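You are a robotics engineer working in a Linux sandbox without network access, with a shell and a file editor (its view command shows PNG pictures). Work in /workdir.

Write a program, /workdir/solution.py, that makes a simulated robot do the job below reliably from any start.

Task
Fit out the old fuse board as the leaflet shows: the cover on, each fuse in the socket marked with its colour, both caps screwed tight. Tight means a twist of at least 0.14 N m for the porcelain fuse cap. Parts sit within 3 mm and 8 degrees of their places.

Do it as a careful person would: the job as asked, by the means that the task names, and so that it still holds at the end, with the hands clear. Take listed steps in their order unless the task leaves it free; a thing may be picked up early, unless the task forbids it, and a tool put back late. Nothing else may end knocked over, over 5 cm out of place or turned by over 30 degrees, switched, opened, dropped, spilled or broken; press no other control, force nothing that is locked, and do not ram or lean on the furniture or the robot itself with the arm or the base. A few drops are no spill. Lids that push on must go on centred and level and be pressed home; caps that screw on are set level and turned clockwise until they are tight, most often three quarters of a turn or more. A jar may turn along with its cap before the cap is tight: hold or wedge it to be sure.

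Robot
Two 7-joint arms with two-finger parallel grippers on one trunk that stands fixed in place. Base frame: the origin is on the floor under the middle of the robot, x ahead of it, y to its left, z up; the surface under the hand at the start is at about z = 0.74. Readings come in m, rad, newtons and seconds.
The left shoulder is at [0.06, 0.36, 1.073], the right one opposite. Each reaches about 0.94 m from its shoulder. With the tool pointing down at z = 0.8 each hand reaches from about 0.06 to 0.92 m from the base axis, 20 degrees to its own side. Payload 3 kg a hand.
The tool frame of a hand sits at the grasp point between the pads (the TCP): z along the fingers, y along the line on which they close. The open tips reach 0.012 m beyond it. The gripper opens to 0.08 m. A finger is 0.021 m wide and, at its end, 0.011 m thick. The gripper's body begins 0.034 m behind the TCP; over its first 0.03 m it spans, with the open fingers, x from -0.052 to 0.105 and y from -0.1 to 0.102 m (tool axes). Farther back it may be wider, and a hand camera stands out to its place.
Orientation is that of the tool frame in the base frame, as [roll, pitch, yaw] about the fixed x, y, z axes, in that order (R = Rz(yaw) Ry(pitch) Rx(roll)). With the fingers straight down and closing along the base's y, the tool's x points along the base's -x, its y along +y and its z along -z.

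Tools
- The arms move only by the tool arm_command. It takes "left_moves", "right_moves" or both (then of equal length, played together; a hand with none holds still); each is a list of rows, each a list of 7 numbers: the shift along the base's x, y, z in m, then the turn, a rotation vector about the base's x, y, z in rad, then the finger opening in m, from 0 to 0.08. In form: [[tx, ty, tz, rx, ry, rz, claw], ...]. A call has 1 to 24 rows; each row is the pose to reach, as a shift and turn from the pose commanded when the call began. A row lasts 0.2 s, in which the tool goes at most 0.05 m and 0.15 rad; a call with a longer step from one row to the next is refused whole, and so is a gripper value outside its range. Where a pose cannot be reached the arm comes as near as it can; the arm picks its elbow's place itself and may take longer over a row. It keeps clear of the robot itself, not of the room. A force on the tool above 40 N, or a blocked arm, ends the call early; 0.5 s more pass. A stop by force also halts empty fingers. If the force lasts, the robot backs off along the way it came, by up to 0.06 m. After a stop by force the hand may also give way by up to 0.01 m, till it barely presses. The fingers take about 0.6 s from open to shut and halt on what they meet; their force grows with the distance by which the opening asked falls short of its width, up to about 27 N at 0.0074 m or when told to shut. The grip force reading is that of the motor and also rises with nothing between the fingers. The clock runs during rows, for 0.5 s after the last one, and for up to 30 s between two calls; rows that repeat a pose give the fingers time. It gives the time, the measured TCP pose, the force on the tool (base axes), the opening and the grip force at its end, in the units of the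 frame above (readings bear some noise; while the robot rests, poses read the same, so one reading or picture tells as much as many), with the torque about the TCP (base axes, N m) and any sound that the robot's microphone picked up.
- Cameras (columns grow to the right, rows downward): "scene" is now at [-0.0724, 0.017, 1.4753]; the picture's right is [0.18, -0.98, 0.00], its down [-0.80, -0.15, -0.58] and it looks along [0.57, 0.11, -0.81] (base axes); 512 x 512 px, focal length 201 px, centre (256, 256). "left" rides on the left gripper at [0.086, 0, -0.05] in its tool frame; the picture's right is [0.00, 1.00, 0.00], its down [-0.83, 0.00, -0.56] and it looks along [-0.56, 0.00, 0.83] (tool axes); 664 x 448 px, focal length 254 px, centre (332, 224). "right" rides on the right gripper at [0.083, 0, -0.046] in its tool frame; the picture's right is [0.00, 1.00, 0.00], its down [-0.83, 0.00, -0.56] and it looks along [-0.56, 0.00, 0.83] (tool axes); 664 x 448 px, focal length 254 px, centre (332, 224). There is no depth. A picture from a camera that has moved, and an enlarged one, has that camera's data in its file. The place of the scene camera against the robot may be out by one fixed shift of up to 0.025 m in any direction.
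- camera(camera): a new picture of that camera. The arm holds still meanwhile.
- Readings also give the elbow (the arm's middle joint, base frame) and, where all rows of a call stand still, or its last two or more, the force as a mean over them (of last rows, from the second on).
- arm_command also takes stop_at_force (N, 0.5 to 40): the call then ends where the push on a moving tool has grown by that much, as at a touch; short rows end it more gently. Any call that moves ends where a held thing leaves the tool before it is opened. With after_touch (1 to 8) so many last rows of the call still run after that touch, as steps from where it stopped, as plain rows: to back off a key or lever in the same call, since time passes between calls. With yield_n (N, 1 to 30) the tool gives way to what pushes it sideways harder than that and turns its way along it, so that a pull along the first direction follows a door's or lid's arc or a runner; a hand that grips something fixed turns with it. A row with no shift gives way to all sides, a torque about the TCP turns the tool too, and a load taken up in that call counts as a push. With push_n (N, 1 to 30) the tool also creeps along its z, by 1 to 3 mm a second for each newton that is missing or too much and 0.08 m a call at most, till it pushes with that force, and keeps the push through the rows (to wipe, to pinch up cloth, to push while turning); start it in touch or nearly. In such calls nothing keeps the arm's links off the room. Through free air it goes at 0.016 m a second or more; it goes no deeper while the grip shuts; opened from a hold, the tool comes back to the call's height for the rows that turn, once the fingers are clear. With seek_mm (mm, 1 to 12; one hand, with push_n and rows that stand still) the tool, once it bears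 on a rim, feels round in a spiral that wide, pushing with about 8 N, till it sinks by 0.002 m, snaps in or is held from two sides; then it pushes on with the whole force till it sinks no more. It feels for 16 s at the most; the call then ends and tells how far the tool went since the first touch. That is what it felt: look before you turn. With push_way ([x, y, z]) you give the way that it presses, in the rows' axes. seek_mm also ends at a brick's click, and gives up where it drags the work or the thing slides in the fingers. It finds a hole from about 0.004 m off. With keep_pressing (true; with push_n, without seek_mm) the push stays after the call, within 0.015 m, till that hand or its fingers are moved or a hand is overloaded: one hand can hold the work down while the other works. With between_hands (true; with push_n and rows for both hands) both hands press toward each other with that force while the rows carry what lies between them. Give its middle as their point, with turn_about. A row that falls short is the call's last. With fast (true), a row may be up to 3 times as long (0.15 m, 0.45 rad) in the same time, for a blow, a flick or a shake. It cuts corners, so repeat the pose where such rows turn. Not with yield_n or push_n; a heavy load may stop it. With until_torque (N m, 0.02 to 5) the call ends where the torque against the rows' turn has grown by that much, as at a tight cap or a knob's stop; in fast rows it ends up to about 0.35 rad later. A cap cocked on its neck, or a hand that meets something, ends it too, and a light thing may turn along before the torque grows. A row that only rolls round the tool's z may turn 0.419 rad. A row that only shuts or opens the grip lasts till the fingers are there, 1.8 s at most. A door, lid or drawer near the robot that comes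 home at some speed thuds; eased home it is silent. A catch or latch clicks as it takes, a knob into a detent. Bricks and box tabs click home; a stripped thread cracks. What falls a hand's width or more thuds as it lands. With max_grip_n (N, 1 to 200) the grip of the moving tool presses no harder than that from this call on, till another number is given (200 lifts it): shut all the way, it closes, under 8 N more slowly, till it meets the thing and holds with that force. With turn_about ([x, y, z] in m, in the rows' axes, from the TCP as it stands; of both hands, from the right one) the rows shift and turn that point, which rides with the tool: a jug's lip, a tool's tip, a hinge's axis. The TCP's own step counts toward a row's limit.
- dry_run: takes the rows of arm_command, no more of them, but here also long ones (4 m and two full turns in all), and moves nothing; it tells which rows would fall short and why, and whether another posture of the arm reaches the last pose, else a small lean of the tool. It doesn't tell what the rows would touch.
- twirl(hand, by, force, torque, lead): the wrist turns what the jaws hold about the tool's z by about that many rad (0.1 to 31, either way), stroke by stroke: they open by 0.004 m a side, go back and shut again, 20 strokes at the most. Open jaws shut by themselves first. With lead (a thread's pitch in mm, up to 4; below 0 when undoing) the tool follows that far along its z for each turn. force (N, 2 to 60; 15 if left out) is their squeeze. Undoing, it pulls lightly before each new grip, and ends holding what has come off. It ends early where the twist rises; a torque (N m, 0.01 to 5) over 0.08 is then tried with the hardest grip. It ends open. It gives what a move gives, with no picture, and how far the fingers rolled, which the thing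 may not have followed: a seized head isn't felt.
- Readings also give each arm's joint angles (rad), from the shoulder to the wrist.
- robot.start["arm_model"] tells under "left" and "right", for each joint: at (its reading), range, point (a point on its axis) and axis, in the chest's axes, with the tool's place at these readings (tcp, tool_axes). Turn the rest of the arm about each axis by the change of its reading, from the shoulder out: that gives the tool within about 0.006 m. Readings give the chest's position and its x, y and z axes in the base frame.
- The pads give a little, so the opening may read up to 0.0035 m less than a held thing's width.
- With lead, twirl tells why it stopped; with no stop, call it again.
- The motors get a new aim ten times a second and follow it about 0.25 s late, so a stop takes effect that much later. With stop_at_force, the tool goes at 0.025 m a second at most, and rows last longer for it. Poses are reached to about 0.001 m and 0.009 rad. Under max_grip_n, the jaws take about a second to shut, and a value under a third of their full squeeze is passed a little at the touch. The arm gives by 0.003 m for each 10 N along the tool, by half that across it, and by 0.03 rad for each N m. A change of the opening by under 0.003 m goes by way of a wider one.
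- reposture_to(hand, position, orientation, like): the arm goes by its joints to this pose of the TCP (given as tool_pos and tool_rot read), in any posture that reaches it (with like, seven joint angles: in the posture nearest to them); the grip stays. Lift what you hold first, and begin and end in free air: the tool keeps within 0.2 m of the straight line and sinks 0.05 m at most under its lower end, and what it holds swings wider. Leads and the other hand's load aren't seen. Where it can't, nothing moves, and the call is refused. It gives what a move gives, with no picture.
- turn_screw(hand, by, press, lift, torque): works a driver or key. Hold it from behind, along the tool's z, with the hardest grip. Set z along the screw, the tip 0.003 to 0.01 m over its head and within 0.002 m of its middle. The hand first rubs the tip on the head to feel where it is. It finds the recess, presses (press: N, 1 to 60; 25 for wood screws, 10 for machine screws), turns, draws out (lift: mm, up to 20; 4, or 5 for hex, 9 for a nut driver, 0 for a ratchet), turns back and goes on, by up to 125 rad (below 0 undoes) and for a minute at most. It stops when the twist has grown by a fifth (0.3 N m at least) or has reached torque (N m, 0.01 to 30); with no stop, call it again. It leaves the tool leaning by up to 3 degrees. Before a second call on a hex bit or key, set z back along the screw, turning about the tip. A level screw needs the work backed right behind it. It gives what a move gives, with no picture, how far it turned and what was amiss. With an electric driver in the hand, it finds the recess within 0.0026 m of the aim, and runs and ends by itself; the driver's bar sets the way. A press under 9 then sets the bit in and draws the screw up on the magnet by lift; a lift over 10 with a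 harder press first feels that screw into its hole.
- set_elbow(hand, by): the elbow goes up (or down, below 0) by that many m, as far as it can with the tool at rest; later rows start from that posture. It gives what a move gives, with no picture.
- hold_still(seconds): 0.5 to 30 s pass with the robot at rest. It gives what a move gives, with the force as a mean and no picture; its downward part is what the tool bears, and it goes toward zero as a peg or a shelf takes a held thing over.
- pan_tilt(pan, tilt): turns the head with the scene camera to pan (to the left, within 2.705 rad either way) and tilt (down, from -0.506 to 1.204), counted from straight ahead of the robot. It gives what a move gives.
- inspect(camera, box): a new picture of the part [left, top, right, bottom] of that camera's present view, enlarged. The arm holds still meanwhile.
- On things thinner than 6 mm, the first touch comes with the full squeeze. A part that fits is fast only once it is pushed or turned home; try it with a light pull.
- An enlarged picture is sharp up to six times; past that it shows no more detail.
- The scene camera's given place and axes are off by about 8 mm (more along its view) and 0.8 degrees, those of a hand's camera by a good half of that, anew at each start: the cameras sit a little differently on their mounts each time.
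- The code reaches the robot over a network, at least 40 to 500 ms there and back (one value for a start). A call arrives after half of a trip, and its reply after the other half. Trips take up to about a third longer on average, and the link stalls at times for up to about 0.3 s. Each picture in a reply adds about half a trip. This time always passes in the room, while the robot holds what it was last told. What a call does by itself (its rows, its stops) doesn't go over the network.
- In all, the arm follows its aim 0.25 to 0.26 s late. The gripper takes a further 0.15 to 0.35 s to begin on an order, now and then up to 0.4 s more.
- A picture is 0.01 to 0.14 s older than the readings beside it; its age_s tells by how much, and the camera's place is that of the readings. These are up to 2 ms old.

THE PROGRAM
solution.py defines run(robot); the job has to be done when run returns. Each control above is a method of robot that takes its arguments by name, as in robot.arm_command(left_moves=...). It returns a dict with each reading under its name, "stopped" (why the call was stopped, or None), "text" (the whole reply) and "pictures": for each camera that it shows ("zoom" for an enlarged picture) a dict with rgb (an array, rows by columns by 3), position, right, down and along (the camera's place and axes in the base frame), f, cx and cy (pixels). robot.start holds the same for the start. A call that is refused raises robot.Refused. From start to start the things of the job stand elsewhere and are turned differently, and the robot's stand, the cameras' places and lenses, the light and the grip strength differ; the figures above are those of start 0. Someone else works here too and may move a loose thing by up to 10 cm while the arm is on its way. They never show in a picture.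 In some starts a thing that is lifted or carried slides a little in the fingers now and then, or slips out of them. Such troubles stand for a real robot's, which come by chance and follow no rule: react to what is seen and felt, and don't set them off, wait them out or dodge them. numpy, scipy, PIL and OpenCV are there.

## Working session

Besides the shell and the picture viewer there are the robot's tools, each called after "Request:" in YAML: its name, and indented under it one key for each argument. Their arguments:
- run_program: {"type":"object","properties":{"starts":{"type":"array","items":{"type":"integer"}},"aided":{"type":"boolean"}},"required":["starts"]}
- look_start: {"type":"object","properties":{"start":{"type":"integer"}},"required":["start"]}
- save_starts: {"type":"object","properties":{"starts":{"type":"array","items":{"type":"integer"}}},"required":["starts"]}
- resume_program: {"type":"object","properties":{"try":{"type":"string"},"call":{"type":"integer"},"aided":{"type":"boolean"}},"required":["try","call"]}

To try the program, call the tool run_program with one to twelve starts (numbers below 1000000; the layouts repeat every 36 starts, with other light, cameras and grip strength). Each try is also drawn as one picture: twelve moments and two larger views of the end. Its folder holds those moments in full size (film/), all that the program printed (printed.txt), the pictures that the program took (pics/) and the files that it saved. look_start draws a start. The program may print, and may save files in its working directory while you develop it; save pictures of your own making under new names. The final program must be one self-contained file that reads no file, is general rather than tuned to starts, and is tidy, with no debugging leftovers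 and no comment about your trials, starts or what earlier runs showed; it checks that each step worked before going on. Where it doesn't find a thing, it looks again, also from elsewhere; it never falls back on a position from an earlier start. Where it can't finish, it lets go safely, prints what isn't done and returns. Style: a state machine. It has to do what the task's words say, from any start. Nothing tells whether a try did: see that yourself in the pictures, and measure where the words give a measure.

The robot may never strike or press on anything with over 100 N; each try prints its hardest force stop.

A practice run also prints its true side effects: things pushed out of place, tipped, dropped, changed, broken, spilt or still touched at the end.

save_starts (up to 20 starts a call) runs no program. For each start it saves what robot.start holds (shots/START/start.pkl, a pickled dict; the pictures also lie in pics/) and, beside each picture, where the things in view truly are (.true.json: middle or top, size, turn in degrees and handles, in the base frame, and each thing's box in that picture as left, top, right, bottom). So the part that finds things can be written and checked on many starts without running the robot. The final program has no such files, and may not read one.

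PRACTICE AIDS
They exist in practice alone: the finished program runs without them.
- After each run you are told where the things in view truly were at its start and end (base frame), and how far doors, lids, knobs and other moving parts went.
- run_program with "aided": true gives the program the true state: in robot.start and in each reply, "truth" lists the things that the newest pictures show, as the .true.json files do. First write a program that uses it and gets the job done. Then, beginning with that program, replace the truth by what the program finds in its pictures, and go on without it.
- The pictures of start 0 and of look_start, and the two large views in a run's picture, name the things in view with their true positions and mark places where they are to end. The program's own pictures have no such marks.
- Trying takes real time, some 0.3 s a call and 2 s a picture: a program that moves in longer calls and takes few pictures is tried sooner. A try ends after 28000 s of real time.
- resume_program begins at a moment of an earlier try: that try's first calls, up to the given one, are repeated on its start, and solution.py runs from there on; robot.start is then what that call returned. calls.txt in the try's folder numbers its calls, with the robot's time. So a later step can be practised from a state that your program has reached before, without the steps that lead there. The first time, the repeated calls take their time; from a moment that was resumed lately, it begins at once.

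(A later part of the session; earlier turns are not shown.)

View /workdir/abc.png

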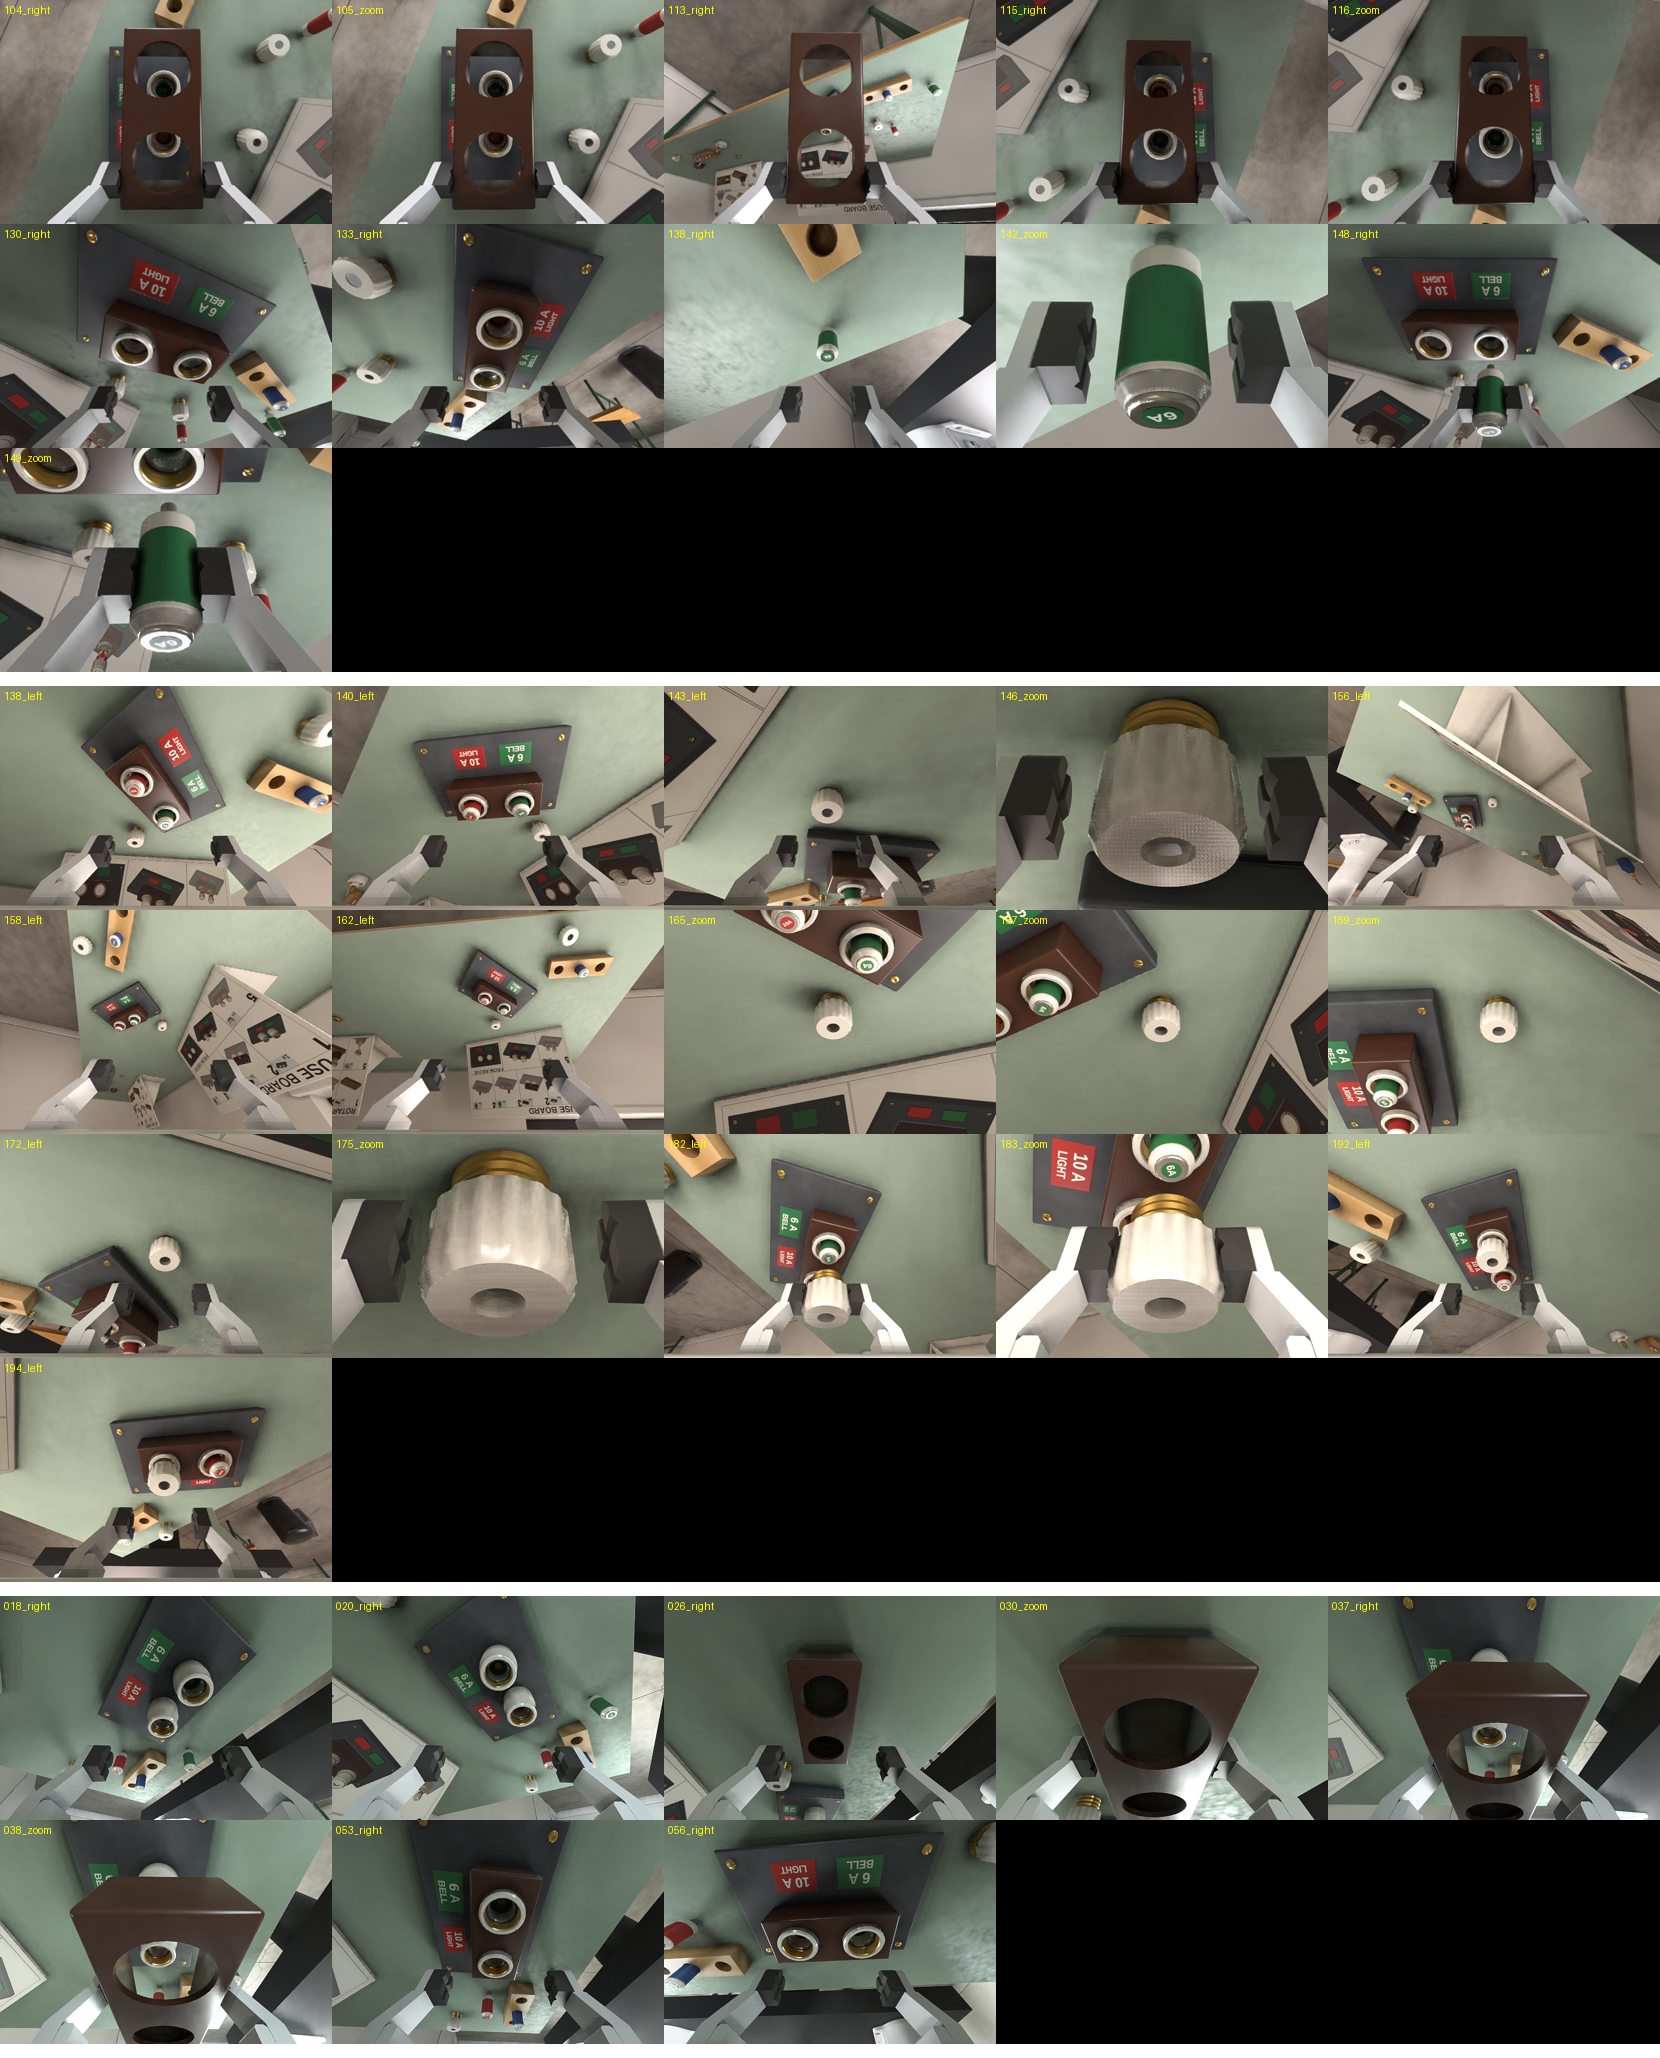

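```bash
cd /workdir && md5sum solution.py runs/055_start276/solution.py runs/056_start293/solution.py runs/057_start311/solution.py && cat runs/05[567]_start*/printed.txt | sort | uniq -c
```

```text
b63da470d82d0036112ac69ebcd1eef5  solution.py
b63da470d82d0036112ac69ebcd1eef5  runs/055_start276/solution.py
b63da470d82d0036112ac69ebcd1eef5  runs/056_start293/solution.py
b63da470d82d0036112ac69ebcd1eef5  runs/057_start311/solution.py
      2 Setback in approach: the cap is not where it was seen
      4 Setback in approach: the cover is not where it was seen
      1 Setback in carry: the arm did not get to its pose
      1 Setback in carry: the cap is not in the fingers
      1 Setback in carry: the cover is not in the fingers
      1 Setback in insert: the cover did not go in
     36 The board is fitted out.
```

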